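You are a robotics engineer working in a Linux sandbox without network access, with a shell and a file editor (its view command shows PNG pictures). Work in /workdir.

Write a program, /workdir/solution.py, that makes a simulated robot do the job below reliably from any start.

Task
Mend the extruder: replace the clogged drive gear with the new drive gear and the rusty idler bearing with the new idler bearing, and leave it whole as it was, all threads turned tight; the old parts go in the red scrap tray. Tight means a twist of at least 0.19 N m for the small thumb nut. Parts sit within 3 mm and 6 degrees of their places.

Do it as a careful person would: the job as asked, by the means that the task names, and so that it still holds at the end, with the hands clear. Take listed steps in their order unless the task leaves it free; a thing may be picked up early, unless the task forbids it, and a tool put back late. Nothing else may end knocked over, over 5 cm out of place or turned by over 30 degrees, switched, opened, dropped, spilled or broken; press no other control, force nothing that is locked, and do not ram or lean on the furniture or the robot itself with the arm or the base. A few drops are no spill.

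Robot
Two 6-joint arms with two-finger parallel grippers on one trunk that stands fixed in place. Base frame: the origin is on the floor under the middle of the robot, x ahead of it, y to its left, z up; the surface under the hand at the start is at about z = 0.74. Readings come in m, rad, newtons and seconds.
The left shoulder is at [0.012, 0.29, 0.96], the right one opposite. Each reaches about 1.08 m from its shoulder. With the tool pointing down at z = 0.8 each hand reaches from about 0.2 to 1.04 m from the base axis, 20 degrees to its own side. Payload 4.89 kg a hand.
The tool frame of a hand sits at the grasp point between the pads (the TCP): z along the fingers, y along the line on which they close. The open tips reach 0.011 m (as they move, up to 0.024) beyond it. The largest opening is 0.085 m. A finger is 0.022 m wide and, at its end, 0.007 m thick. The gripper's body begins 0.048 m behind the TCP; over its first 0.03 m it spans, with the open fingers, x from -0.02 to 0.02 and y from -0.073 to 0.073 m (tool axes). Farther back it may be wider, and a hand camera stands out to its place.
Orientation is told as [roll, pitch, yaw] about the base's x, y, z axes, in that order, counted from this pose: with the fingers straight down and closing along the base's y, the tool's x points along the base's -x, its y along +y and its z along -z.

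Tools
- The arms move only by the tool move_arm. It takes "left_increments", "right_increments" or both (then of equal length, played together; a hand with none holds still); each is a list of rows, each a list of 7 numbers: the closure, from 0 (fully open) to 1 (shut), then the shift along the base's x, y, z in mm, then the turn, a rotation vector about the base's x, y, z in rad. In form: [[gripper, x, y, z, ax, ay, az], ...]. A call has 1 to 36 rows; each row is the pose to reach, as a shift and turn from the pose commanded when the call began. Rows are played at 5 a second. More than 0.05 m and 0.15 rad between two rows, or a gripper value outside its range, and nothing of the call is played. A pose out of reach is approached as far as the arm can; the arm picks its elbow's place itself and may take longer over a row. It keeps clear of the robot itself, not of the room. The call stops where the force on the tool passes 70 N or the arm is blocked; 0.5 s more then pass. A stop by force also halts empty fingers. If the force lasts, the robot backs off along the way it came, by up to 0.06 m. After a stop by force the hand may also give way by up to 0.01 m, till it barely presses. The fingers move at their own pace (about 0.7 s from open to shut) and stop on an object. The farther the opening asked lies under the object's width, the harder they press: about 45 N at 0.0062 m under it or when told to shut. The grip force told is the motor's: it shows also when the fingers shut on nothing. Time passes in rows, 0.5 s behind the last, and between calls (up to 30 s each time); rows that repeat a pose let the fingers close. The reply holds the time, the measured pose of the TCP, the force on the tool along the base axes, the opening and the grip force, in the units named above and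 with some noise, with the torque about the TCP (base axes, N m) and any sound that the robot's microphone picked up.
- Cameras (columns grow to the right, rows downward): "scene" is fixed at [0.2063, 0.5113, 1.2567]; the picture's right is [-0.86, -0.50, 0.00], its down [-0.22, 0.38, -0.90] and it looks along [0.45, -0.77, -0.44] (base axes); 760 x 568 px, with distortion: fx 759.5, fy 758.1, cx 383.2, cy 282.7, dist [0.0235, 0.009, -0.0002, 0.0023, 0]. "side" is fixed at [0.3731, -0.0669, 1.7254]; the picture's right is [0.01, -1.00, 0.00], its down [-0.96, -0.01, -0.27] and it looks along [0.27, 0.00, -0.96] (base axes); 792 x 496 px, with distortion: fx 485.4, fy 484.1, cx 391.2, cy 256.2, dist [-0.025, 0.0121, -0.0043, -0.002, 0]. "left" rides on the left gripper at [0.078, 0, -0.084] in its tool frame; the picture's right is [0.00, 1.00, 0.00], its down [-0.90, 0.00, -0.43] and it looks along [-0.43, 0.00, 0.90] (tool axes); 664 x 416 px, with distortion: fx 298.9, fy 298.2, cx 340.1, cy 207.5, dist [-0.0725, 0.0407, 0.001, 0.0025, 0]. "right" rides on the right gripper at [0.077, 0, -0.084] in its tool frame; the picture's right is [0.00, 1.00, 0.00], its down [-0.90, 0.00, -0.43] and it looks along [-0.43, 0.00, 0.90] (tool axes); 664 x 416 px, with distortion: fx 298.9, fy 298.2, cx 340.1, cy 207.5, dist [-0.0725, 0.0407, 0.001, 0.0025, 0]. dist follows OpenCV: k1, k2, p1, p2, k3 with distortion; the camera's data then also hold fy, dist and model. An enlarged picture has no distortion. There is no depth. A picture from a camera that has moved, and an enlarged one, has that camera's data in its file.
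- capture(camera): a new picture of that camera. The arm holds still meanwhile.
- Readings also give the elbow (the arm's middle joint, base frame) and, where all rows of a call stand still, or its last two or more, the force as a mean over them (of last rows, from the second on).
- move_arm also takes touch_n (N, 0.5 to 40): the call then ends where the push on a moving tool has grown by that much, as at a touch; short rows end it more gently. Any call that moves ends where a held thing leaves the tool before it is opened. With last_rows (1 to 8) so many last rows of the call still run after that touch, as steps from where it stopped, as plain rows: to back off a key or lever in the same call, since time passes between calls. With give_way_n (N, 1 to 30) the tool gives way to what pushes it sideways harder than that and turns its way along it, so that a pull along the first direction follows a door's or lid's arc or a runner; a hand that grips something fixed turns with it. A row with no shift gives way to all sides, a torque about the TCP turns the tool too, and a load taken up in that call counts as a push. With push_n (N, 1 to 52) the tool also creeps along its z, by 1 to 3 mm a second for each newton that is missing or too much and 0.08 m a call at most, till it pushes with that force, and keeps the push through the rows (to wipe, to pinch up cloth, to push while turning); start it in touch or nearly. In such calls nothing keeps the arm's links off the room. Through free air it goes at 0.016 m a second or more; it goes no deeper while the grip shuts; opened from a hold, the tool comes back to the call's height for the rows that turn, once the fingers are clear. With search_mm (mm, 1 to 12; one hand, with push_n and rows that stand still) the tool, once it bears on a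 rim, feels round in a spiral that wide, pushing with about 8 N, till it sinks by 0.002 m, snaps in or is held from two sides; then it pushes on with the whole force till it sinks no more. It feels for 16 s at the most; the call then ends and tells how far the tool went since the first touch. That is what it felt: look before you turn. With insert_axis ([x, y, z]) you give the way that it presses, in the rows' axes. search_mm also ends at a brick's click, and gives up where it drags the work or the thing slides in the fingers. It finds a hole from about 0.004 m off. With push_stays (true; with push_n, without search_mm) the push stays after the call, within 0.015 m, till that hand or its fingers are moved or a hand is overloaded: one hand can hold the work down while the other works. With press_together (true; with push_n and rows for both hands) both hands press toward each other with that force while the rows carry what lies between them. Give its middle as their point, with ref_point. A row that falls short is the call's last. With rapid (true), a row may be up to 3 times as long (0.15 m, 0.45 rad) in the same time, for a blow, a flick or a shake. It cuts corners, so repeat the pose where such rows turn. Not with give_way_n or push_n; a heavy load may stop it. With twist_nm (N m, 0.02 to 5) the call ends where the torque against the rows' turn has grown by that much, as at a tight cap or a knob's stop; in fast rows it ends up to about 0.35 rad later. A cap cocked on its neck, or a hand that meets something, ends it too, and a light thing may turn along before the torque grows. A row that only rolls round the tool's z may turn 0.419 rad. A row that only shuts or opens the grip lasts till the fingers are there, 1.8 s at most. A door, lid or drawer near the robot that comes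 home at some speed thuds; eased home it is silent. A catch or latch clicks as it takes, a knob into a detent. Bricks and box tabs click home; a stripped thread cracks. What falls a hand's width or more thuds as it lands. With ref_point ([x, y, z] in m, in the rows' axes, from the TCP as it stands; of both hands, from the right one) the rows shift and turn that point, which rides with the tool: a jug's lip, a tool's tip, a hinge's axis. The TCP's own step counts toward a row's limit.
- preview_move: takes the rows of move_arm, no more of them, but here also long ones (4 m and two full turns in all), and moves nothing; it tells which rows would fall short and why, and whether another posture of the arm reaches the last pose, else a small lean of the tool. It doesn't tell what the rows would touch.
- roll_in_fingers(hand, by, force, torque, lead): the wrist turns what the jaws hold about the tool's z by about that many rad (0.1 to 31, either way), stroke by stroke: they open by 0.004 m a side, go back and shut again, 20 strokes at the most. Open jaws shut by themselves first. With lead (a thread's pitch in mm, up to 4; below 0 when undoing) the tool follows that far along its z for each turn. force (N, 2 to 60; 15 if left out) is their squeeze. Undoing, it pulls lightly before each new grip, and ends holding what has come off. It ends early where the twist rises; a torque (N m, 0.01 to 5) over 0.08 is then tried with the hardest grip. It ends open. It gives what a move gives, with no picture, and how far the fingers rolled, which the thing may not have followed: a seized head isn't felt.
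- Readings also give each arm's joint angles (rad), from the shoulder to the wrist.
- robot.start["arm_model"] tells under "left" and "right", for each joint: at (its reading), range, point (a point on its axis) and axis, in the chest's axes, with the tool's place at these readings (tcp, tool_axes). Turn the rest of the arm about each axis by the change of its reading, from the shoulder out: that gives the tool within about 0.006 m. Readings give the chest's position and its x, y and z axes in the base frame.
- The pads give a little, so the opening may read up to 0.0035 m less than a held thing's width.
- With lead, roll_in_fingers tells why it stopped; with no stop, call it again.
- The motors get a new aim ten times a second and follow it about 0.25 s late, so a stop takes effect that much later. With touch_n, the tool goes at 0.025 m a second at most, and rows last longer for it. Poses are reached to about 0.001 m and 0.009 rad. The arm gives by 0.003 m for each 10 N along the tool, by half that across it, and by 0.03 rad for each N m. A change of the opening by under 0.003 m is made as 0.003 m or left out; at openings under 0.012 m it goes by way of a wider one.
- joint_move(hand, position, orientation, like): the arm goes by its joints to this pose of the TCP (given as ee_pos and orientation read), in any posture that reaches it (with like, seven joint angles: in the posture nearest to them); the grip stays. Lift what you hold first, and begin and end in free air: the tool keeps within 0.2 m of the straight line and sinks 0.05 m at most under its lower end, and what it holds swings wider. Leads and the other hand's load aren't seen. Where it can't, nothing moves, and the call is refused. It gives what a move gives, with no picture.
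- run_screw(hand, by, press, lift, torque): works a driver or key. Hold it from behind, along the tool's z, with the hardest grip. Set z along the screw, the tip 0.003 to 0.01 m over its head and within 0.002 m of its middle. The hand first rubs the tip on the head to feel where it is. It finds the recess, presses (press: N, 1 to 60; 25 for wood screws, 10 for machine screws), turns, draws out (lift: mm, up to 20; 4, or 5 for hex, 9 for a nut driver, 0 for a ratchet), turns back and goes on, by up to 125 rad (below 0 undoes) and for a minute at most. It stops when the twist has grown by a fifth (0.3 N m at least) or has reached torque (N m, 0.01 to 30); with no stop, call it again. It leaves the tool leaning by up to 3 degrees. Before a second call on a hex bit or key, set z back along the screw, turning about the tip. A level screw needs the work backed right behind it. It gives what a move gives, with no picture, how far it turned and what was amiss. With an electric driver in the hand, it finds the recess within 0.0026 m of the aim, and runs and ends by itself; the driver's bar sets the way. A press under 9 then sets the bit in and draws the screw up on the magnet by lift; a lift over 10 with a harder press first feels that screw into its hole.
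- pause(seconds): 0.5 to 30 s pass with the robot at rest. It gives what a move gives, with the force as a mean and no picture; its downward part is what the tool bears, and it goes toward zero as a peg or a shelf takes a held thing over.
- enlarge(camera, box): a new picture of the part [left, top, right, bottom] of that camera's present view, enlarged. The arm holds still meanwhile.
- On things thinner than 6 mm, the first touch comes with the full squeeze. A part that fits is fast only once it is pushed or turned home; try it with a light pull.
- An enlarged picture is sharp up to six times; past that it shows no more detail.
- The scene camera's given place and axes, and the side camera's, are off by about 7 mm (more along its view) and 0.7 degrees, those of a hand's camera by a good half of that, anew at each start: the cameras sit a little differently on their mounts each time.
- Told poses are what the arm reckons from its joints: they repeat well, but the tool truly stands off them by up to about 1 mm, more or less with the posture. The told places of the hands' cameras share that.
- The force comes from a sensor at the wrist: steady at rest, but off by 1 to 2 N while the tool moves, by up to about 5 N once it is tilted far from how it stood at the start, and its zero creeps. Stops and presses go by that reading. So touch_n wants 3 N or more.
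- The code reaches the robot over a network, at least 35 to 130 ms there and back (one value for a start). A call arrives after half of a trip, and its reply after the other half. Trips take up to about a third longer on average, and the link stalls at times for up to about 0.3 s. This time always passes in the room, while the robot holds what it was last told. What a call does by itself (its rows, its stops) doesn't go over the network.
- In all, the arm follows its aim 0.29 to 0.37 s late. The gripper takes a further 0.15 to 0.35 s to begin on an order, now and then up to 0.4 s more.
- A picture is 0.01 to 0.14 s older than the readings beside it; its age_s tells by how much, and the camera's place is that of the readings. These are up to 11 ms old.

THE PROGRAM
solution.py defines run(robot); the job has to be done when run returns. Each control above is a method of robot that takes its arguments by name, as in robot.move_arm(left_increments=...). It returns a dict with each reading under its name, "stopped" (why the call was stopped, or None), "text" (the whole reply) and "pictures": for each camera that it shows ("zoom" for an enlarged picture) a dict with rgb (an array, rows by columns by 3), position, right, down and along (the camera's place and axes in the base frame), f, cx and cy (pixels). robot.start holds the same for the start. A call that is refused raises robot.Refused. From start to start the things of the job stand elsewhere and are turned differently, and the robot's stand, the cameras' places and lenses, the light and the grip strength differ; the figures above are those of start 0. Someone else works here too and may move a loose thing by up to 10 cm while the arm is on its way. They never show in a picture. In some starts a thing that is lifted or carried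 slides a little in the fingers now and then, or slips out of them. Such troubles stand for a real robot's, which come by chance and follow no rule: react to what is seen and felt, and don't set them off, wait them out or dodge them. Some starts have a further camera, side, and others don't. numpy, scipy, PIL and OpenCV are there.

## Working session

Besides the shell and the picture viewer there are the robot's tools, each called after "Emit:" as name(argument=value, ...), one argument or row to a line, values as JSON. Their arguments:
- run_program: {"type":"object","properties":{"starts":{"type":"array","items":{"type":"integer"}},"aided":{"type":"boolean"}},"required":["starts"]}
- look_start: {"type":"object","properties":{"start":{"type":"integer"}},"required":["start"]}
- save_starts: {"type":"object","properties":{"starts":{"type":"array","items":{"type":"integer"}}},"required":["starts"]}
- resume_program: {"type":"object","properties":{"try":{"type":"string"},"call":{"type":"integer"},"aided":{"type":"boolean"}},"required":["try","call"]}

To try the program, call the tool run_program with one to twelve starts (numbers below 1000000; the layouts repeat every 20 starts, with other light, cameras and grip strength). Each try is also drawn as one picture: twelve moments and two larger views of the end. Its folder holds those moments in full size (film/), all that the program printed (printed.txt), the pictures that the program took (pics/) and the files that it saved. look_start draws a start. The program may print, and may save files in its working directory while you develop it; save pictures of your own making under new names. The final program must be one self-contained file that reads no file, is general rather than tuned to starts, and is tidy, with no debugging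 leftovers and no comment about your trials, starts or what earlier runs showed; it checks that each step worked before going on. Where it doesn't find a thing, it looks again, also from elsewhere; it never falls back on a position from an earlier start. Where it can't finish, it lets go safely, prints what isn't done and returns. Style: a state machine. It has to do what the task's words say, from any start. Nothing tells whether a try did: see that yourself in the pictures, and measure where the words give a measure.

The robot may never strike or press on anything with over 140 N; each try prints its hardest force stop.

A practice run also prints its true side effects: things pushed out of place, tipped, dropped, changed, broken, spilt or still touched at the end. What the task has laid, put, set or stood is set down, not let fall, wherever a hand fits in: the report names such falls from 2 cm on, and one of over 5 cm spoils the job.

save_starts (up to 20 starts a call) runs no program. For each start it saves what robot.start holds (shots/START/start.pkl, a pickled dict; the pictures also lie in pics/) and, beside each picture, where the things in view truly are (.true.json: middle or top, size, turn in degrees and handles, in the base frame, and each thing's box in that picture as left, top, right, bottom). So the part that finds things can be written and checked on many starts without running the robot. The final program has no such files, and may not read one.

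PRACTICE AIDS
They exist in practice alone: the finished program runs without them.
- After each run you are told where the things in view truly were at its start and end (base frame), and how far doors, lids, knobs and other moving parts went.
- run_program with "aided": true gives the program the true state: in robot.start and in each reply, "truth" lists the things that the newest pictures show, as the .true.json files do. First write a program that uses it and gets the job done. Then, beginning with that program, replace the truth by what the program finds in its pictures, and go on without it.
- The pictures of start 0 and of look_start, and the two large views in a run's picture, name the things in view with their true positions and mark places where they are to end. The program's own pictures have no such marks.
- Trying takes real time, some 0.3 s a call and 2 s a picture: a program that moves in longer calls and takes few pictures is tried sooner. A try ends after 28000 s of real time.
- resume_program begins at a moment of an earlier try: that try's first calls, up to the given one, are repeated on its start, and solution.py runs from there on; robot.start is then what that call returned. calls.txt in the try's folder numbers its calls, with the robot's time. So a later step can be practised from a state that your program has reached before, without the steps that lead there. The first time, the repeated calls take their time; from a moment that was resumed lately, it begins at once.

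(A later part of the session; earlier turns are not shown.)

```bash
        far = [(arm, Pose.level([x, y, TABLE + self.SURVEY], 0.0, pitch), False) for arm, x, y, pitch in
               [(self.right, 0.57, -0.04, -0.05), (self.right, 0.60, -0.04, 0.3),
                (self.left, 0.58, 0.26, 0.05), (self.right, 0.58, -0.3, 0.05),
                (self.left, 0.70, 0.12, 0.2), (self.right, 0.70, -0.15, 0.2),
                (self.left, 0.45, 0.25, 0.3), (self.right, 0.45, -0.25, 0.3)]]
        yield from far[:2]
        if not self.body.lost:
            arm, centre = self.worker, at_height(self.body.pose.at, TABLE)
            for angle in (0.0, 1.3, 2.5, -1.3, -2.5):
                yield arm, Pose.level(centre, arm.middle_yaw(centre) + angle) * Pose([-0.03, 0, 0.21]), True
        yield from far[2:]

    def overlook(self, arm, pose):
        self.go(arm, pose, arm.WIDEST)
        view = arm.look()
        if arm.wood is None:
            arm.wood = wood_tint(view)
        return view

    def find(self, *things):
        """Look from one place after another till those of the things that are lost are found."""
        for arm, pose, close in self.outlooks():
            if any(thing.lost and (thing in self.parts or not close) for thing in things):
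                view = self.overlook(arm, pose)
                for thing in things:
                    if thing.lost:
                        self.spot(arm, view, thing, close)
        for thing in things:
            if thing.lost and thing not in (self.leaflet, self.spares):
                raise Trouble(f"cannot find the {thing.name}")

    def spot(self, arm, view, thing, close):
        """Note the thing's pose if this view shows it."""
        look = COVER_LOOK._replace(height=COVER_TOP) if thing is self.body and self.cover.mounted else thing.look
        known = [part for part in self.parts if not (part.mounted and self.body.lost)]
        known += [self.leaflet] + [self.body] * (not close)
        unknown = view.without([self.placed(other)(other.hull) for other in known
                                if self.placed(other) and not other.lost])
        for guess in patches(unknown, arm.wood, look, arm.table, 3):
            if thing is self.leaflet:
                guess = Pose.level(guess([-look.half_x, 0, 0]), guess.yaw, -LEAFLET_SLOPE)
                fit = self.locate_flat(view, thing, guess, 0.04, 0.03)
            elif thing in (self.scrap, self.spares):
                fit = self.locate_flat(view, thing, guess, 0.012, 0.06)
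            elif thing is self.body:
                if thing.pose and abs(wrap(guess.yaw - thing.pose.yaw)) > np.pi / 2:
                    guess = guess * HALF_TURN
                shape = self.body_shape(with_parts=all(nut.mounted for nut in self.nuts))
                fit = self.locate(arm.look(guess(padded(thing.hull, 0.012))), shape, guess, 0.012, 0.12, 8 * MM)
            else:
                foot = self.landing(arm, view.camera.at, guess(look.height * UP), look.height)
                fit = self.make_out(arm, thing, Pose(foot, guess.axes), 0.006 + thing.height / 2, 8 * MM)
            if fit.quality > self.GOOD_FIT:
                thing.pose, thing.lost = fit.pose, False
                return

    def seek(self, part):
        """Find a lost part again: back on its peg, or wherever it has come to rest."""
        seat_taken = any(other.mounted and norm(other.seat.at - part.seat.at) < MM for other in self.parts)
        if part.pose and not seat_taken and apart(part.middle, self.body.pose(part.seat.at)) < 0.06:
            self.visit(self.worker, part, 0.05)
            self.look_at_peg(self.worker, part)
        self.find(part)

    def look_at_peg(self, arm, part):
        """See whether the part is on its peg, and how far above its seat."""
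        seat = self.body.pose * part.seat
        rises = np.arange(0, part.entry - part.seat.at[2] + MM, MM)
        view = arm.look(seat(padded(np.vstack([part.hull, part.hull + rises[-1] * UP]), 3 * MM)))
        guesses = [seat.nudged(np.r_[rise * UP, spin * UP]) for rise in rises for spin in part.spins]
        rough = slide(view, part.shape, guesses, 0.0)
        part.pose, quality = refine([view], part.shape, rough.pose, [0.1 * MM, 0.1 * MM, 0.01, 0, 0, 0.1], 0.8 * MM)
        part.mounted, part.lost = quality > self.FAIR_FIT, quality <= self.FAIR_FIT
        part.rise = max(0.0, part.pose.at[2] - seat.at[2])

    def confirm(self, thing, fit):
        """Take over the fit if it shows that the thing is still about where it was."""
        if fit.quality < self.FAIR_FIT:
            thing.lost = True
            raise Trouble(f"the {thing.name} is not where it was")
        thing.pose = fit.pose

    def measure_body(self, arm):
        guess, shape = Pose.level(at_height(self.body.pose.at, arm.table), self.body.pose.yaw), self.body_shape()
        view = arm.look(guess(padded(self.body.hull, 6 * MM)))
        fit = self.locate(view, shape, guess, 6 * MM, 0.05, 0.0)
        if fit.quality < self.SURE_FIT:
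            fit = best([fit, self.locate(view, shape, guess, 12 * MM, 0.25, 0.0)])
        self.confirm(self.body, fit)

    def measure_tray(self, arm):
        self.hover(arm, self.scrap.pose.at + [0.02, 0, 0], 0.0)
        guess = Pose(at_height(self.scrap.pose.at, arm.table), self.scrap.pose.axes)
        view = arm.look(guess(padded(self.scrap.hull, 0.015)))
        self.confirm(self.scrap, self.locate_flat(view, self.scrap, guess, 0.015, 0.06))

    def measure_part(self, arm, part, reach):
        foot = at_height(part.middle, self.ground(arm, part.middle))
        self.confirm(part, self.make_out(arm, part, Pose.level(foot, np.arctan2(*part.pose.axes[1::-1, 0])), reach))

    def measure_grip(self, arm):
        """Bring up to date how the held part sits in the fingers; False if it cannot be made out."""
        part = arm.held
        view = arm.look(arm.grip(padded(part.hull, 4 * MM)), in_hand=True)
        doubt = [0.01, 0.01, 0.01, 0.01, 0.2, 0.1]
        guesses = [arm.grip * Pose.level(ORIGIN.at, spin) for spin in part.spins]
        fit = refine([view], part.shape, slide(view, part.shape, guesses, 2 * MM, 0.4 * MM).pose, doubt, 0.8 * MM)
        if fit.quality < self.SURE_FIT:
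            middle = fit.pose * Pose(part.centre)
            guesses = [middle.nudged(np.array([0, 0, rise, 0, pitch, 0])) * Pose(-part.centre)
                       for rise in np.arange(-9, 7, 3) * MM for pitch in np.arange(-4, 5) * 0.13]
            fit = best([fit, refine([view], part.shape, slide(view, part.shape, guesses, 10 * MM).pose, doubt)])
        if fit.quality > self.FAIR_FIT:
            arm.grip = fit.pose
        return fit.quality > self.FAIR_FIT

    # ---- picking up and setting down -----------------------------------------

    def best_grip(self, arm, part, liked_yaw):
        """The plainest grip that leaves the hand room on its way in, and its camera a view of the part."""
        def cost(grip):
            return grip.cost + 1.5 * MM * abs(wrap(grip.pose.yaw - liked_yaw))

        merit, choice, enough = -1.0, None, 10 * MM
        for grip in sorted(part.grips(self.ground(arm, part.middle)), key=cost):
            if enough - cost(grip) > merit and arm.can_turn_to(grip.pose.yaw, part.middle):
                hand = hand_points(grip.width + 12 * MM)
                way = np.vstack([grip.pose.backed(back)(hand[hand[:, 2] < 0.13]) for back in (0.0, 0.02, 0.04)])
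                sight = np.linspace(part.middle, grip.pose.backed(0.06)(arm.camera.at), 30)[3:]
                room = min(enough, self.room(way, part, way[:, 2].min() - MM).min(),
                           max(self.room(sight, part).min(), 0.0) + 3 * MM)
                if room - cost(grip) > merit:
                    merit, choice = room - cost(grip), grip
        if not choice:
            raise Trouble(f"there is no way to grip the {part.name}")
        return choice

    def close_on(self, arm, part, pose, width):
        """Come in round the part and grip it."""
        if arm.feel(pose, step=3 * MM) and norm(arm.aim.at - pose.at) > 2.5 * MM:
            raise Trouble(f"the fingers met something on their way to the {part.name}")
        arm.set_fingers(0.0)
        if abs(arm.opening - width) > 2.5 * MM:
            part.pose, part.mounted, part.lost = self.placed(part) or part.pose, False, True
            raise Trouble(f"the fingers did not close on the {part.name}")

    def pick(self, part, goal):
        """Pick up a loose part, looking from above and again from close by, and tell with which arm."""
        arm = max(self.arms, key=lambda arm: arm.reaches(part.middle) * (2 + arm.reaches(goal))
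                  - apart(arm.base, part.middle))

        def above(grip):
            return grip.pose.backed(max(0.05, arm.table + self.TRAVEL - grip.pose.at[2]))

        grip = self.best_grip(arm, part, 0.0)
        self.go(arm, above(grip), grip.width + 20 * MM)
        self.measure_part(arm, part, 14 * MM)
        grip = self.best_grip(arm, part, arm.aim.yaw)
        if arm.aim.angle_to(grip.pose) > 0.1:
            self.go(arm, above(grip), grip.width + 20 * MM)
        arm.move(grip.pose.backed(30 * MM), width=grip.width + 12 * MM, careful=True)
        self.measure_part(arm, part, 4 * MM)
        grip = min(part.grips(self.ground(arm, part.middle)),
                   key=lambda new: norm(new.pose.at - grip.pose.at) + 0.03 * new.pose.angle_to(grip.pose))
        if arm.aim.angle_to(grip.pose) > 0.2:
            raise Trouble(f"the {part.name} has turned over")
        self.close_on(arm, part, grip.pose, grip.width)
        arm.hold(part, part.pose, grip.width)
        part.pose = None
        if grip.pose.tilt > 0.2:
            arm.move(arm.aim.backed(45 * MM), settle=False, careful=True)
        return arm

    @staticmethod
    def handy(arm):
        """Whether the held part is upright in the fingers, and about as deep as is usual."""
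        lift = -arm.grip.at[2] - finger_length(arm.bite)
        return arm.grip.tilt < 0.25 and abs(lift - arm.held.lift) < 5.5 * MM

    def fetch(self, part, goal):
        """Get the part, upright, into a hand that reaches the goal, and tell which."""
        for _ in range(10):
            arm = next((arm for arm in self.arms if arm.held is part), None)
            if not arm:
                self.pick(part, goal)
            elif self.handy(arm) and arm.reaches(goal):
                return arm
            elif part is self.cover and arm.grip.tilt > 1.0:
                self.hand_over(arm)
            else:
                self.park_part(arm)
        raise Trouble(f"cannot get the {part.name} upright")

    def hand_over(self, giver):
        """Pass the cover to the other hand, which takes it a quarter turn nearer to upright."""
        cover, taker = self.cover, self.other(giver)
        offer, take = (Pose([0.47, 0.0, TABLE + 0.17], turn([-arm.sign * np.pi / 4, 0, 0])) for arm in (giver, taker))

        def choose(offers):
            held = giver.grip.inverse()
            pairs = [(offer, hold) for offer in offers for hold in cover.holds
                     if hold.pose.tilt < held.tilt - 1.0 and abs(hold.pose.at[0] - held.at[0]) > 37 * MM
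                     and take.angle_to(offer * giver.grip * hold.pose) < 0.6]
            if not pairs:
                raise Trouble("the other hand has no room on the cover")
            return pairs[0]

        offer, _ = choose([offer, offer * HALF_TURN])
        self.go(giver, offer)
        self.measure_grip(giver)
        _, hold = choose([offer])
        grip = giver.pose * giver.grip * hold.pose
        self.travel(taker, grip.backed(0.08), hold.width + 16 * MM)
        taker.move(grip, careful=True)
        taker.set_fingers(0.0)
        if abs(taker.opening - hold.width) > 2.5 * MM:
            raise Trouble("the other hand did not get hold of the cover")
        giver.held = None
        taker.hold(cover, taker.aim * hold.pose.inverse(), hold.width)
        giver.set_fingers(giver.bite + 16 * MM)
        giver.move(giver.aim.backed(0.08), settle=False)

    def let_go(self, arm, spare=8 * MM, lost=False):
        part, arm.held = arm.held, None
        part.pose, part.mounted, part.lost = arm.pose * arm.grip, False, lost
        arm.set_fingers(arm.bite + spare)

    def lowered(self, arm, point, yaw):
        """The hand's pose that sets its part down there, tipped as far toward standing as the table allows."""
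        axis = arm.grip.axes[:, 2]
        pitch = wrap(np.arctan2(-axis[0], axis[2]) - 0.7, np.pi) + 0.7
        hand = Pose.level(ORIGIN.at, yaw, np.clip(pitch, -0.45, 1.0) if abs(axis[1]) < 0.7 else 0.0)
        lowest = at_height(hand(arm.grip(arm.held.centre)), hand(arm.points())[:, 2].min())
        return Pose(at_height(point, self.ground(arm, at_height(point, TABLE + 0.02))) - lowest, hand.axes)

    def set_down(self, arm, point, yaw):
        self.go(arm, self.lowered(arm, point, yaw).raised(0.045))
        self.measure_grip(arm)
        pose = self.lowered(arm, point, yaw)
        arm.move(pose.raised(20 * MM), settle=False)
        if not arm.feel(pose.raised(-10 * MM), step=2 * MM) or arm.aim.at[2] > pose.at[2] + 12 * MM:
            raise Trouble(f"the {arm.held.name} did not come to rest where it should")
        self.let_go(arm)
        arm.move(arm.aim.backed(30 * MM), settle=False)

    def park_part(self, arm):
        """Set the held part down on a free piece of table, well in from the edge and near the extruder."""
        room = self.room(self.spots + 6 * MM * UP) - arm.held.shape.solids[0].half_x
        merits = (10 * np.minimum(room, 0.065) + 10 * np.minimum(self.inland, 0.13)
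                  - apart(self.spots, self.body.pose.at + [-0.12, -0.06, 0]))
        merits[~(arm.reaches(self.spots) & self.worker.reaches(self.spots))] = -9
        for spot in self.spots[np.argsort(-merits)[:90:3]]:
            if self.lowered(arm, spot, 0.0).tilt > 0.6:
                yaws = arm.sign * np.array([1.2, 0.7])
            else:
                yaws = arm.aim.yaw + np.array([0, 1, -1, 2, -2]) * np.pi / 4
            for yaw in yaws:
                if arm.can_turn_to(yaw, spot) and self.room(self.lowered(arm, spot, yaw)(arm.points())).min() > 0.02:
                    return self.set_down(arm, spot, yaw)
        raise Trouble(f"there is no room to set the {arm.held.name} down")

    # ---- working on the extruder ---------------------------------------------

    def draw_off(self, arm, part, drag, wiggles=0):
        """Draw the gripped part up off its peg, with too light a pull to lift the extruder.

        Where it takes more than `drag` it is turned to and fro, so many times at most.  False if it holds out.
        """
        arm.play([arm.aim] * 3)
        start, unloaded, standing = arm.aim, arm.force[2], self.placed(part)
        arm.hold(part, standing, part.width)
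        step, easy = 1.2 * MM, 0
        while easy < 3:
            arm.play([arm.aim.raised(step)] * 3)
            step, easy = 2 * MM, easy + 1
            if unloaded - arm.force[2] > drag:
                if not wiggles:
                    arm.held = None
                    arm.move(Pose(at_height(start.at, arm.pose.at[2]), start.axes), settle=False)
                    return False
                axis = Pose(standing.at)
                sides = [axis.nudged(np.r_[0, 0, 0, side * 0.11 * UP]) * axis.inverse() * arm.aim for side in (1, -1)]
                arm.play(([sides[0]] * 2 + [sides[1]] * 2) * 3 + [arm.aim] * 3)
                step, easy, wiggles = (self.PULL - unloaded + arm.force[2]) * arm.GIVE, 0, wiggles - 1
        clear = start.raised(arm.table + part.entry + 5 * MM - standing.at[2])
        if clear.at[2] > arm.aim.at[2] and arm.feel(clear, 2.5 * MM, 6.0):
            raise Trouble(f"the {part.name} jams on its peg")
        part.mounted, part.pose = False, None
        return True

    def put_on(self, part):
        """Fetch the part, lead it down its peg as far as the fingers can, let go, and tell the arm."""
        arm = self.fetch(part, self.body.pose.at)
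        self.visit(arm, part, aside=0.07 * (part is self.cover))
        if not self.measure_grip(arm) or not self.handy(arm):
            raise Trouble(f"the {part.name} sits badly in the fingers")
        yaw = arm.aim.yaw + arm.grip.yaw
        if part is self.cover:
            yaw = self.body.pose.yaw + np.pi * np.round((yaw - self.body.pose.yaw) / np.pi)
            depth = DECK_TOP - 4 * MM
        elif part in self.nuts:
            depth = COVER_TOP + self.THREAD + 0.5 * MM
        else:
            depth = max(part.seat.at[2], FITTING_TOP + MM + arm.grip.at[2] + finger_length(part.width))

        def over(height):
            return Pose.level(self.body.pose(at_height(part.seat.at, height)), yaw) * arm.grip.inverse()

        def foot():
            return self.body.pose.inverse()(arm.pose(arm.grip.at))[2]

        arm.move(over(STUD_TOP + 4 * MM))
        if part.entry < STUD_TOP:
            arm.move(over(part.entry + 4 * MM), careful=True)
        if arm.feel(over(min(depth, part.entry - part.catch - MM))) and foot() > part.entry - part.catch:
            arm.push(9, 3, search_mm=2.5)
            if foot() > part.entry - part.catch:
                raise Trouble(f"the {part.name} did not go onto its peg")
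        if part is self.cover and foot() > DECK_TOP + 3 * MM:
            arm.push(12, 18)
        part.rise = foot() - part.seat.at[2]
        self.let_go(arm, 6 * MM)
        part.mounted = True
        return arm

    def press_home(self, arm, part):
        """Press on the part's top with the finger tips, one each side of its middle."""
        self.visit(arm, part, 12.5 * MM)
        outward = np.sign(part.seat.at[0]) * 3 * MM
        top = Pose.level(self.body.pose(part.seat([outward, 0, part.height + finger_length(0)])), self.axis_yaw(arm))
        arm.move(top.raised(part.rise + 6 * MM), careful=True)
        arm.feel(top.raised(-4 * MM), step=2 * MM)
        part.rise = arm.pose.at[2] - top.at[2]
        for force in (12 if part.rise < 1 * MM or part is self.cover else 36, 50):
            part.rise = arm.push(force, 18).at[2] - top.at[2]
            if part.rise < 1 * MM:
                break
        if abs(part.rise) > 1.5 * MM:
            part.mounted, part.lost = False, True
            raise Trouble(f"the {part.name} is not in its seat")
        part.rise = 0.0

    def wrist_end(self, arm, nut, end):
        """The hand's pose on a mounted nut, with the wrist at one end of its range."""
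        foot = self.placed(nut).at
        return nut.upright_grip(foot, arm.middle_yaw(foot) + end * arm.WRIST_RANGE)

    def wind_to(self, arm, pose):
        """With the fingers open, roll the wrist round to this pose."""
        middle = arm.middle_yaw(pose.at)
        angle = wrap(pose.yaw - middle) - wrap(arm.aim.yaw - middle)
        rows = arm.roll(arm.aim, angle)
        arm.play(rows + arm.line(rows[-1], pose))

    def grip_nut(self, arm, nut, end):
        self.wind_to(arm, self.wrist_end(arm, nut, end).raised(0.025))
        self.close_on(arm, nut, self.wrist_end(arm, nut, end), nut.width)

    def tighten(self, arm, nut):
        """Turn in small steps till the twist is enough; False if the nut still runs freely."""
        arm.play([arm.aim] * 2, nut.width + 8 * MM)
        zero = arm.reading("torque")[2]
        arm.set_fingers(0.0)
        twists = []
        for _ in range(16):
            arm.play([arm.aim.nudged(np.r_[0, 0, 0, -0.05 * UP])] * 2)
            twists.append(arm.reading("torque")[2] - zero)
            if min(twists[-2:]) > self.TIGHT - 0.04 and twists[-1] > self.TIGHT:
                break
        arm.set_fingers(nut.width + 8 * MM)
        tight = np.mean(twists[-2:]) > self.TIGHT_ENOUGH
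        if not tight:
            self.wind_to(arm, self.wrist_end(arm, nut, 1))
        return tight

    def scrapped(self, part):
        return part.pose and not part.mounted and (
            SCRAP_TRAY.edges[0].side_distance(self.scrap.pose.inverse()(part.middle)) < -9 * MM)

    # ---- the states ----------------------------------------------------------

    def survey(self):
        for arm in self.arms:
            arm.move(Pose(at_height(arm.aim.at, max(arm.aim.at[2], TABLE + self.OVER_LEAFLET)), arm.aim.axes),
                     settle=False)
        views = [self.overlook(arm, pose) for arm, pose, _ in islice(self.outlooks(), 2)]
        self.spots, self.inland = table_top(views, self.right.wood)
        self.find(*self.things)

    def calibrate(self, arm):
        """Learn how the camera sits from views round the extruder, and the table's height from a touch."""
        shape, matches = self.body_shape(with_parts=True), []
        for yaw, offset in ((0.0, [0.0, -0.03, 0.26]), (-1.6, [0.02, 0.0, 0.16]),
                            (0.0, [0.02, 0.04, 0.16]), (1.6, [0.02, 0.0, 0.16])):
            guess = Pose.level(at_height(self.body.pose.at, arm.table), self.body.pose.yaw)
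            self.go(arm, Pose.level(guess.at, -arm.sign * yaw) * Pose(offset), arm.WIDEST)
            view = arm.look(guess(padded(self.body.hull, 10 * MM)))
            rough = self.locate(view, shape, guess, 0.025, 0.04, 0.02)
            fit = refine([view], shape, rough.pose, [0.01, 0.01, 0.01, 0.02, 0.02, 0.05])
            self.confirm(self.body, Fit(guess, fit.quality))
            matches.append(match(view, shape, fit.pose, 0.4 * MM))

        def solve(pose, rise):
            mount = arm.mount
            for tolerance in (20 * MM, 3 * MM, 0.5 * MM, 0.3 * MM):
                pose, mount = adjust(matches, pose, mount, [0.1, 0.1, rise, 0, 0, 0.1] + [0.008] * 3 + [0.015] * 3,
                                     tolerance)
            if max(np.median(np.abs(misfit(found, pose, mount))) for found in matches) > 0.45 * MM:
                raise Trouble("the views of the extruder do not agree")
            return pose, mount

        pose, _ = solve(guess, 1 * MM)
        top = Pose.level(pose([0, 0, COVER_TOP + finger_length(0)]), arm.aim.yaw)
        arm.move(top.raised(0.04), width=0.0, settle=False)
        arm.move(top.raised(12 * MM), settle=False)
        if not arm.feel(top.raised(-12 * MM)):
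            raise Trouble("the fingers did not find the cover")
        table = arm.pose.at[2] - finger_length(0) - COVER_TOP
        arm.move(arm.aim.raised(0.05), settle=False)
        self.body.pose, arm.mount = solve(Pose(at_height(pose.at, table), pose.axes), 0)
        arm.table = table

    def take_nut_off(self, nut):
        if nut.mounted:
            arm = self.worker
            self.visit(arm, nut, nut.width + 10 * MM)
            self.grip_nut(arm, nut, -1)
            sweep = 2 * arm.WRIST_RANGE
            lead, undone = self.PITCH * sweep / (2 * np.pi), nut.rise
            while True:
                arm.play(arm.roll(arm.aim, sweep, lead))
                undone += lead
                nut.rise = min(undone, self.THREAD)
                if undone > self.THREAD + 0.5 * MM and self.draw_off(arm, nut, 2.5):
                    break
                if undone > self.THREAD + 4 * MM:
                    raise Trouble(f"the {nut.name} does not come off")
                back = [arm.aim] + arm.roll(arm.aim, -sweep)
                arm.play(back + back[-1:], [nut.width + 8 * MM] * len(back) + [0.0])
            self.park_part(arm)

    def take_cover_off(self):
        arm, cover = self.worker, self.cover
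        if cover.mounted:
            self.visit(arm, cover, cover.width + 12 * MM)
            grip = cover.upright_grip(self.placed(cover).at, self.axis_yaw(arm))
            arm.move(grip.raised(0.02), settle=False, careful=True)
            self.close_on(arm, cover, grip, cover.width)
            if not self.draw_off(arm, cover, 6.0):
                raise Trouble("the cover does not come off")
            self.park_part(arm)

    def tell_ends(self):
        """The extruder looks alike from both ends while it is closed; now the old parts tell them apart."""
        arm = self.worker
        self.visit(arm, self.cover, 0.04)
        view = arm.look(self.body.pose(self.cover.seat(self.cover.hull)))
        merits = [sum(refine([view], part.shape, pose * part.seat, [MM, MM, 0, 0, 0, 0], 0.5 * MM).quality
                      for part in (self.old_gear, self.old_bearing))
                  for pose in (self.body.pose, self.body.pose * HALF_TURN)]
        if abs(merits[0] - merits[1]) < 0.2:
            raise Trouble("cannot tell the old gear from the old bearing")
        if merits[1] > merits[0]:
            self.body.pose = self.body.pose * HALF_TURN
            for nut in self.nuts:
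                nut.seat = Pose(HALF_TURN(nut.seat.at))
        self.ends_known = True

    def scrap_part(self, part):
        if part.mounted:
            arm = self.worker
            self.visit(arm, part, part.width + 8 * MM)
            yaw = self.axis_yaw(arm)
            outward = 7 * MM * np.sign(part.seat.at[0]) * np.cos(yaw - self.body.pose.yaw)
            grip = part.upright_grip(self.placed(part).at, yaw, outward).raised(MM - part.lift)
            grip = grip.raised(max(0.0, DECK_TOP + 2 * MM - part.seat.at[2] - part.rise))
            arm.move(grip.raised(0.022), careful=True)
            self.close_on(arm, part, grip, part.width)
            if not self.draw_off(arm, part, 2.5, wiggles=40):
                raise Trouble(f"the {part.name} does not come off")
        if not self.scrapped(part):
            arm = self.fetch(part, self.scrap.pose.at)
            self.measure_tray(arm)
            spots = self.scrap.pose([[x * MM, 0, 10 * MM] for x in (-22, 22)])
            self.set_down(arm, spots[self.room(spots, self.scrap).argmax()], 0.0)

    def fit_part(self, part):
        self.press_home(self.worker if part.mounted else self.put_on(part), part)

    def put_nut_on(self, nut):
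        arm = self.worker if nut.mounted else self.put_on(nut)
        met = nut.rise < 0.3 * MM
        self.measure_nut(arm, nut)
        self.grip_nut(arm, nut, 1)
        sweep = 2 * arm.WRIST_RANGE
        for _ in range(12):
            if met and self.tighten(arm, nut):
                break
            drop = min(self.PITCH * sweep / (2 * np.pi), nut.rise)
            nut.rise -= drop
            met = arm.play([arm.aim] + arm.roll(arm.aim, -sweep, -drop), nut.width - 3 * MM, twist_nm=0.1)
            arm.set_fingers(nut.width + 8 * MM)
            self.wind_to(arm, self.wrist_end(arm, nut, 1))
        else:
            raise Trouble(f"the {nut.name} does not come tight")
        self.measure_nut(arm, nut)
        if nut.rise > 1.2 * MM:
            raise Trouble(f"the {nut.name} is tight but not down on the cover")
        nut.rise = 0.0

    def measure_nut(self, arm, nut):
        self.visit(arm, nut, nut.width + 10 * MM)
        self.look_at_peg(arm, nut)
        if nut.lost:
            raise Trouble(f"the {nut.name} is not on its stud")

    def inspect_scrap(self):
        for part in (self.old_gear, self.old_bearing):
            self.scrap_part(part)
            arm = max(self.arms, key=lambda arm: -apart(arm.base, self.scrap.pose.at))
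            self.measure_tray(arm)
            self.measure_part(arm, part, 10 * MM)
            if not self.scrapped(part):
                raise Trouble(f"the {part.name} is not in the scrap tray")


def run(robot):
    Job(robot).run()
E
git init -q 2>/dev/null; rm -rf .git; mv src/p4_job.py dev/p4_job_old.py
python3 - <<'E'
p='/workdir/src/p1_shapes.py'; s=open(p).read()
s=s.replace('''DECK_TOP, PEG_TOP, COVER_TOP, STUD_TOP = 54 * MM, 72 * MM, 80 * MM, 95 * MM''','''DECK_TOP, FITTING_TOP, PEG_TOP, COVER_TOP, STUD_TOP = 54 * MM, 65 * MM, 72 * MM, 80 * MM, 95 * MM''')
s=s.replace('''DECK = block(0, 0, 46.6, 23.9, 6.3, 47.2, 52.7)
''','''BASE = block(0, 0, 60, 50, 8.5, 0, 8)
DECK = block(0, 0, 46.6, 23.9, 6.3, 47.2, 52.7)
''')
s=s.replace("BODY_SOLIDS = ([block(0, 0, 60, 50, 8.5, 0, 8), block","BODY_SOLIDS = ([BASE, block")
s=s.replace('''
    def distance(self, points):
        return np.min([solid.distance(points) for solid in self.solids], axis=0)
''','')
open(p,'w').write(s)
E
sed -i 's#src/p3_arm.py src/p4_job.py#src/p3_arm.py src/p4_things.py src/p5_job.py#' build.sh; ./build.sh; python3 -m pyflakes solution.py 2>&1 | head
```

```text
1674 solution.py
python3.13: No module named pyflakes
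```

```bash
cd /workdir; ls; cat build.sh; wc -l src/*.py dev/debug.py; cat src/p0_head.py src/p1_shapes.py
```

```text
build.sh
dev
pics
runs
shots
solution.py
src
start0
#!/bin/sh
cd /workdir
cat src/p0_head.py src/p1_shapes.py src/p2_vision.py src/p3_arm.py src/p4_things.py src/p5_job.py > solution.py
[ "$1" = final ] || cat dev/debug.py >> solution.py
python3 -c "import ast;ast.parse(open('solution.py').read())" && wc -l solution.py
  104 src/p0_head.py
  200 src/p1_shapes.py
  271 src/p2_vision.py
  180 src/p3_arm.py
   94 src/p4_things.py
  772 src/p5_job.py
   53 dev/debug.py
 1674 total
"""Mend the extruder: swap its drive gear and its idler bearing for the new ones.

Everything is found with the hand cameras, by fitting outline models to the
edges in their pictures.  A state machine (class Job) takes the extruder apart,
swaps the parts and puts it together again, and checks each step as it goes.
Lengths are in metres, angles in radians, forces in newtons.
"""
from collections import namedtuple
from copy import copy
from itertools import islice, product

import cv2
import numpy as np
from scipy.spatial.transform import Rotation

MM = 0.001
UP = np.array([0.0, 0.0, 1.0])
TABLE = 0.74


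# --------------------------------------------------------------------------
# Poses
# --------------------------------------------------------------------------

def turn(vector):
    return Rotation.from_rotvec(vector).as_matrix()


def turn_vector(matrix):
    return Rotation.from_matrix(matrix).as_rotvec()


def wrap(angle, period=2 * np.pi):
    return (angle + period / 2) % period - period / 2


def heading(angle):
    return np.array([np.cos(angle), np.sin(angle), 0.0])


def norm(vector):
    return np.linalg.norm(vector, axis=-1)


def apart(a, b):
    """Distance between two points as seen from above."""
    return norm(np.asarray(a)[..., :2] - np.asarray(b)[..., :2])


def at_height(point, z):
    return np.r_[point[:2], z]


def padded(points, margin):
    return np.vstack([points + margin * heading(angle) for angle in np.arange(4) * np.pi / 2])


class Pose:
    """A frame: its origin `at` and its `axes` (columns)."""

    def __init__(self, at, axes=np.eye(3)):
        self.at = np.array(at, float)
        self.axes = axes

    @staticmethod
    def level(at, yaw, pitch=0.0):
        return Pose(at, turn(yaw * UP) @ turn([0.0, pitch, 0.0]))

    @property
    def yaw(self):
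        return np.arctan2(-self.axes[0, 1], self.axes[1, 1])

    @property
    def tilt(self):
        return np.arccos(np.clip(self.axes[2, 2], -1.0, 1.0))

    def __call__(self, points):
        return np.asarray(points, float) @ self.axes.T + self.at

    def __mul__(self, other):
        return Pose(self(other.at), self.axes @ other.axes)

    def inverse(self):
        return Pose(-self.axes.T @ self.at, self.axes.T)

    def nudged(self, step):
        """Shifted by step[:3] and turned about its origin by step[3:]."""
        return Pose(self.at + step[:3], turn(step[3:]) @ self.axes)

    def raised(self, rise):
        return Pose(self.at + rise * UP, self.axes)

    def backed(self, distance):
        """Shifted along its own z."""
        return self * Pose(distance * UP)

    def angle_to(self, other):
        return norm(turn_vector(other.axes @ self.axes.T))


ORIGIN = Pose([0, 0, 0])
HALF_TURN = Pose.level(ORIGIN.at, np.pi)


# --------------------------------------------------------------------------
# Shapes.  Each thing is a set of upright prisms, in a frame at its foot.
# --------------------------------------------------------------------------

LOBE = 2 * np.pi / 10


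class Prism(namedtuple("Prism", "x y half_x half_y corner low high")):
    """An upright prism on a rectangle with rounded corners."""

    def side_distance(self, points):
        dx = np.abs(points[..., 0] - self.x) - self.half_x + self.corner
        dy = np.abs(points[..., 1] - self.y) - self.half_y + self.corner
        outside = np.hypot(np.maximum(dx, 0), np.maximum(dy, 0))
        return outside + np.minimum(np.maximum(dx, dy), 0) - self.corner

    def distance(self, points):
        side = self.side_distance(points)
        rise = np.maximum(self.low - points[..., 2], points[..., 2] - self.high)
        outside = np.hypot(np.maximum(side, 0), np.maximum(rise, 0))
        return outside + np.minimum(np.maximum(side, rise), 0)

    def hides(self, points, eye, margin):
        """Which points it hides, or nearly hides, from an eye."""
        rays = (eye - points) / norm(eye - points)[:, None] + 1e-9
        box = np.array([[self.x - self.half_x - margin, self.y - self.half_y - margin, self.low],
                        [self.x + self.half_x + margin, self.y + self.half_y + margin, self.high]])
        crossings = (box[:, None] - points) / rays
        enter = np.maximum(crossings.min(axis=0).max(axis=1), 3 * MM)
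        leave = crossings.max(axis=0).min(axis=1)
        within = points + rays * np.linspace(enter, leave, 6)[:, :, None]
        return (enter < leave) & (self.side_distance(within) < margin).any(axis=0)

    def outline(self, step):
        """Points round it, about `step` apart, and their outward normals."""
        points, normals = [], []
        core = np.array([self.half_x, self.half_y]) - self.corner
        corners = core * np.array([[1, 1], [-1, 1], [-1, -1], [1, -1], [1, 1]])
        arc = int(np.ceil(np.pi / 2 * self.corner / step))
        if not core.any():
            arc = max(arc, 6)
        for i in range(4):
            for angle in (i + (np.arange(arc) + 0.5) / max(arc, 1)) * np.pi / 2:
                normals.append(heading(angle))
                points.append(corners[i] + self.corner * normals[-1][:2])
            count = int(round(norm(corners[i + 1] - corners[i]) / step))
            for share in (np.arange(count) + 0.5) / max(count, 1):
                normals.append(heading((i + 1) * np.pi / 2))
                points.append(corners[i] + share * (corners[i + 1] - corners[i])
                              + self.corner * normals[-1][:2])
        return np.array(points) + [self.x, self.y], np.array(normals)

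    def shell(self, step):
        """Points round it at its bottom, middle and top."""
        rim = self.outline(step)[0] if self.corner else np.array(list(product(
            self.x + self.half_x * np.linspace(-1, 1, 2 + int(self.half_x / step)),
            self.y + self.half_y * np.linspace(-1, 1, 2 + int(self.half_y / step)))))
        return np.vstack([np.c_[rim, np.full(len(rim), z)] for z in np.linspace(self.low, self.high, 3)])

    def moved(self, shift):
        return self._replace(x=self.x + shift[0], y=self.y + shift[1],
                             low=self.low + shift[2], high=self.high + shift[2])


class Knob(Prism):
    """A round prism with ten lobes, as the thumb nuts have."""

    def outline(self, step):
        def rim(angles):
            from_tip = np.degrees(np.abs(wrap(angles, LOBE)))
            depth = np.interp(from_tip, [4.5, 9, 13.5, 18], [0, 0.58, 1.08, 1.18]) * MM
            return (self.corner - depth)[:, None] * np.c_[np.cos(angles), np.sin(angles)]

        angles = np.arange(80) * LOBE / 8
        normals = np.cross(np.c_[rim(angles + 0.03) - rim(angles - 0.03), 0 * angles], UP)
        return rim(angles) + [self.x, self.y], normals / norm(normals)[:, None]


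def block(x, y, half_x, half_y, corner, low, high):
    """A prism, from measures in millimetres."""
    return Prism(*(MM * np.array([x, y, half_x, half_y, corner, low, high], float)))


def rod(x, radius, low, high):
    return block(x, 0, radius, radius, radius, low, high)


def ring(x, radius, height):
    return rod(x, radius, height, height)


class Shape:
    """`edges` are the prisms whose outlines show; `solids` take up room."""

    def __init__(self, edges, solids, step=1.5 * MM):
        self.edges, self.solids, self.step = edges, solids, step
        outlines = [prism.outline(step) for prism in edges]
        counts = [len(points) for points, _ in outlines]
        self.owner = np.repeat(np.arange(len(edges)), counts)
        self.points = np.vstack([points for points, _ in outlines])
        self.normals = np.vstack([normals for _, normals in outlines])
        self.lows = np.repeat([prism.low for prism in edges], counts)
        self.highs = np.repeat([prism.high for prism in edges], counts)

    def rims(self, eye):
        """Where a face that is turned to the eye meets one that is not: points, tangents and owners."""
        facing = np.sum(self.normals[:, :2] * (eye[:2] - self.points), axis=1) > 0
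        for heights, shown in ((self.highs, eye[2] > self.highs), (self.lows, eye[2] < self.lows)):
            some = facing != shown
            yield np.c_[self.points[some], heights[some]], np.cross(UP, self.normals[some]), self.owner[some]

    def flanks(self, eye):
        """Where the rounded sides turn away from the eye, in the same form."""
        for number, prism in enumerate(self.edges):
            sight = np.array([prism.x, prism.y, prism.high]) - eye
            count = int((prism.high - prism.low) * norm(sight[:2]) / norm(sight) / self.step)
            if count and prism.corner and prism.side_distance(eye) > 0:
                rim = self.points[self.owner == number]
                bearings = np.angle((rim - eye[:2]) @ [1, 1j] / (sight[0] + 1j * sight[1]))
                heights = prism.low + (np.arange(count) + 0.5) / count * (prism.high - prism.low)
                for point in rim[[bearings.argmin(), bearings.argmax()]]:
                    yield np.c_[np.tile(point, (count, 1)), heights], np.tile(UP, (count, 1)), np.full(count, number)

    def silhouette(self, eye):
        """The outline points that an eye sees, and their tangents."""
        points, tangents, owners = (np.concatenate(lists) for lists in zip(*self.rims(eye), *self.flanks(eye)))
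        seen = np.ones(len(points), bool)
        for solid in self.solids:
            own = np.array([edge[:4] == solid[:4] and edge.low < edge.high for edge in self.edges])
            seen &= own[owners] | ~solid.hides(points, eye, 0.8 * MM)
        return points[seen], tangents[seen]


def both(make):
    return [make(-1), make(1)]


STUD_X, PEG_X = 37, 11
DECK_TOP, FITTING_TOP, PEG_TOP, COVER_TOP, STUD_TOP = 54 * MM, 65 * MM, 72 * MM, 80 * MM, 95 * MM
TRAY_FLOOR = 4 * MM

# The extruder's x runs from the drive gear's end to the idler bearing's end.
BASE = block(0, 0, 60, 50, 8.5, 0, 8)
DECK = block(0, 0, 46.6, 23.9, 6.3, 47.2, 52.7)
BODY_EDGES = ([block(0, 0, 60, 50, 8.5, 6.9, 6.9), DECK]
              + both(lambda end: ring(end * STUD_X, 2, 95.3)))
PEG_EDGES = [ring(-PEG_X, 1.6, 72.3), ring(PEG_X, 2.9, 71.8)]
BODY_SOLIDS = ([BASE, block(0, 0, 36, 25, 2, 8, 48), DECK,
                rod(-PEG_X, 2.5, 54, 71.5), rod(PEG_X, 4, 54, 71)]
               + both(lambda end: rod(end * STUD_X, 3, 54, 94.5))
               + both(lambda side: block(0, side * 30, 4, 14, 0, 54, 65)))

COVER_PLATE = block(0, 0, 46.1, 16.1, 8.6, 21, 25.8)
COVER_LEGS = both(lambda end: rod(end * STUD_X, 6.5, 0, 21))
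COVER = Shape([COVER_PLATE]
              + [ring(end * x, radius, height) for x, radius, height in
                 ((PEG_X, 6.9, 26), (STUD_X, 3.6, 26), (PEG_X, 6.9, 20.9), (STUD_X, 3.6, 0)) for end in (-1, 1)]
              + COVER_LEGS, [COVER_PLATE] + COVER_LEGS)
NUT_RIM = Knob(*rod(0, 12.75, 0.5, 11.7))
NUT = Shape([NUT_RIM, ring(0, 4.84, 12.3), ring(0, 3.2, 12.3)], [NUT_RIM], MM)
GEAR = Shape([rod(0, 9, 0, 14), ring(0, 9, 14), ring(0, 2.6, 14)], [rod(0, 9, 0, 14)], MM)
BEARING = Shape([rod(0, 11, 0.8, 8.9), ring(0, 9.55, 10.1), ring(0, 5.5, 10.1), ring(0, 4, 9.4)],
                [rod(0, 11, 0, 10)], MM)


def tray(half_x, half_y, wall, height):
    walls = (both(lambda side: block(side * (half_x - wall / 2), 0, wall / 2, half_y, 0, 0, height))
             + both(lambda side: block(0, side * (half_y - wall / 2), half_x, wall / 2, 0, 0, height)))
    return Shape([block(0, 0, half_x, half_y, 0, 0, height)], walls, 5 * MM)


SCRAP_TRAY = tray(69.3, 54.3, 5.5, 24)
SPARES_TRAY = tray(100, 80, 5, 9)

# The leaflet leans back: its x runs up the sheet from the middle of its foot.
LEAFLET_SLOPE = np.radians(60)
LEAFLET = Shape([block(153, 0, 148, 210, 0, 0, 0)], [block(153, 0, 153, 210, 0, -150, 0)], 5 * MM)


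def finger_length(opening):
    """How far the finger tips reach beyond the grasp point."""
    return np.interp(opening, [0.02, 0.03, 0.04, 0.06, 0.085],
                     [0.024, 0.0234, 0.0224, 0.0189, 0.0108])


def finger_solids(opening):
    """The fingers in the hand frame: z runs up them, y is the way they close."""
    gap, tip = opening / 2 / MM, -finger_length(opening) / MM
    return ([block(0, 0, 20, max(60, gap + 33), 0, tip + 60, 78)]
            + both(lambda side: block(0, side * (gap + 3.7), 11, 3.7, 0, tip, tip + 38))
            + both(lambda side: block(0, side * (gap + 10), 10, 4.5, 0, tip + 11, tip + 38))
            + both(lambda side: block(0, side * (gap + 17), 15, 15, 0, tip + 32, tip + 60)))


def hand_points(opening):
    """Points all over the gripper, its camera and the wrist."""
    rest = [rod(0, 42, 78, 170), rod(0, 55, 170, 290), block(-85, 0, 25, 25, 0, 70, 125)]
    return np.vstack([prism.shell(8 * MM) for prism in finger_solids(opening) + rest])
```

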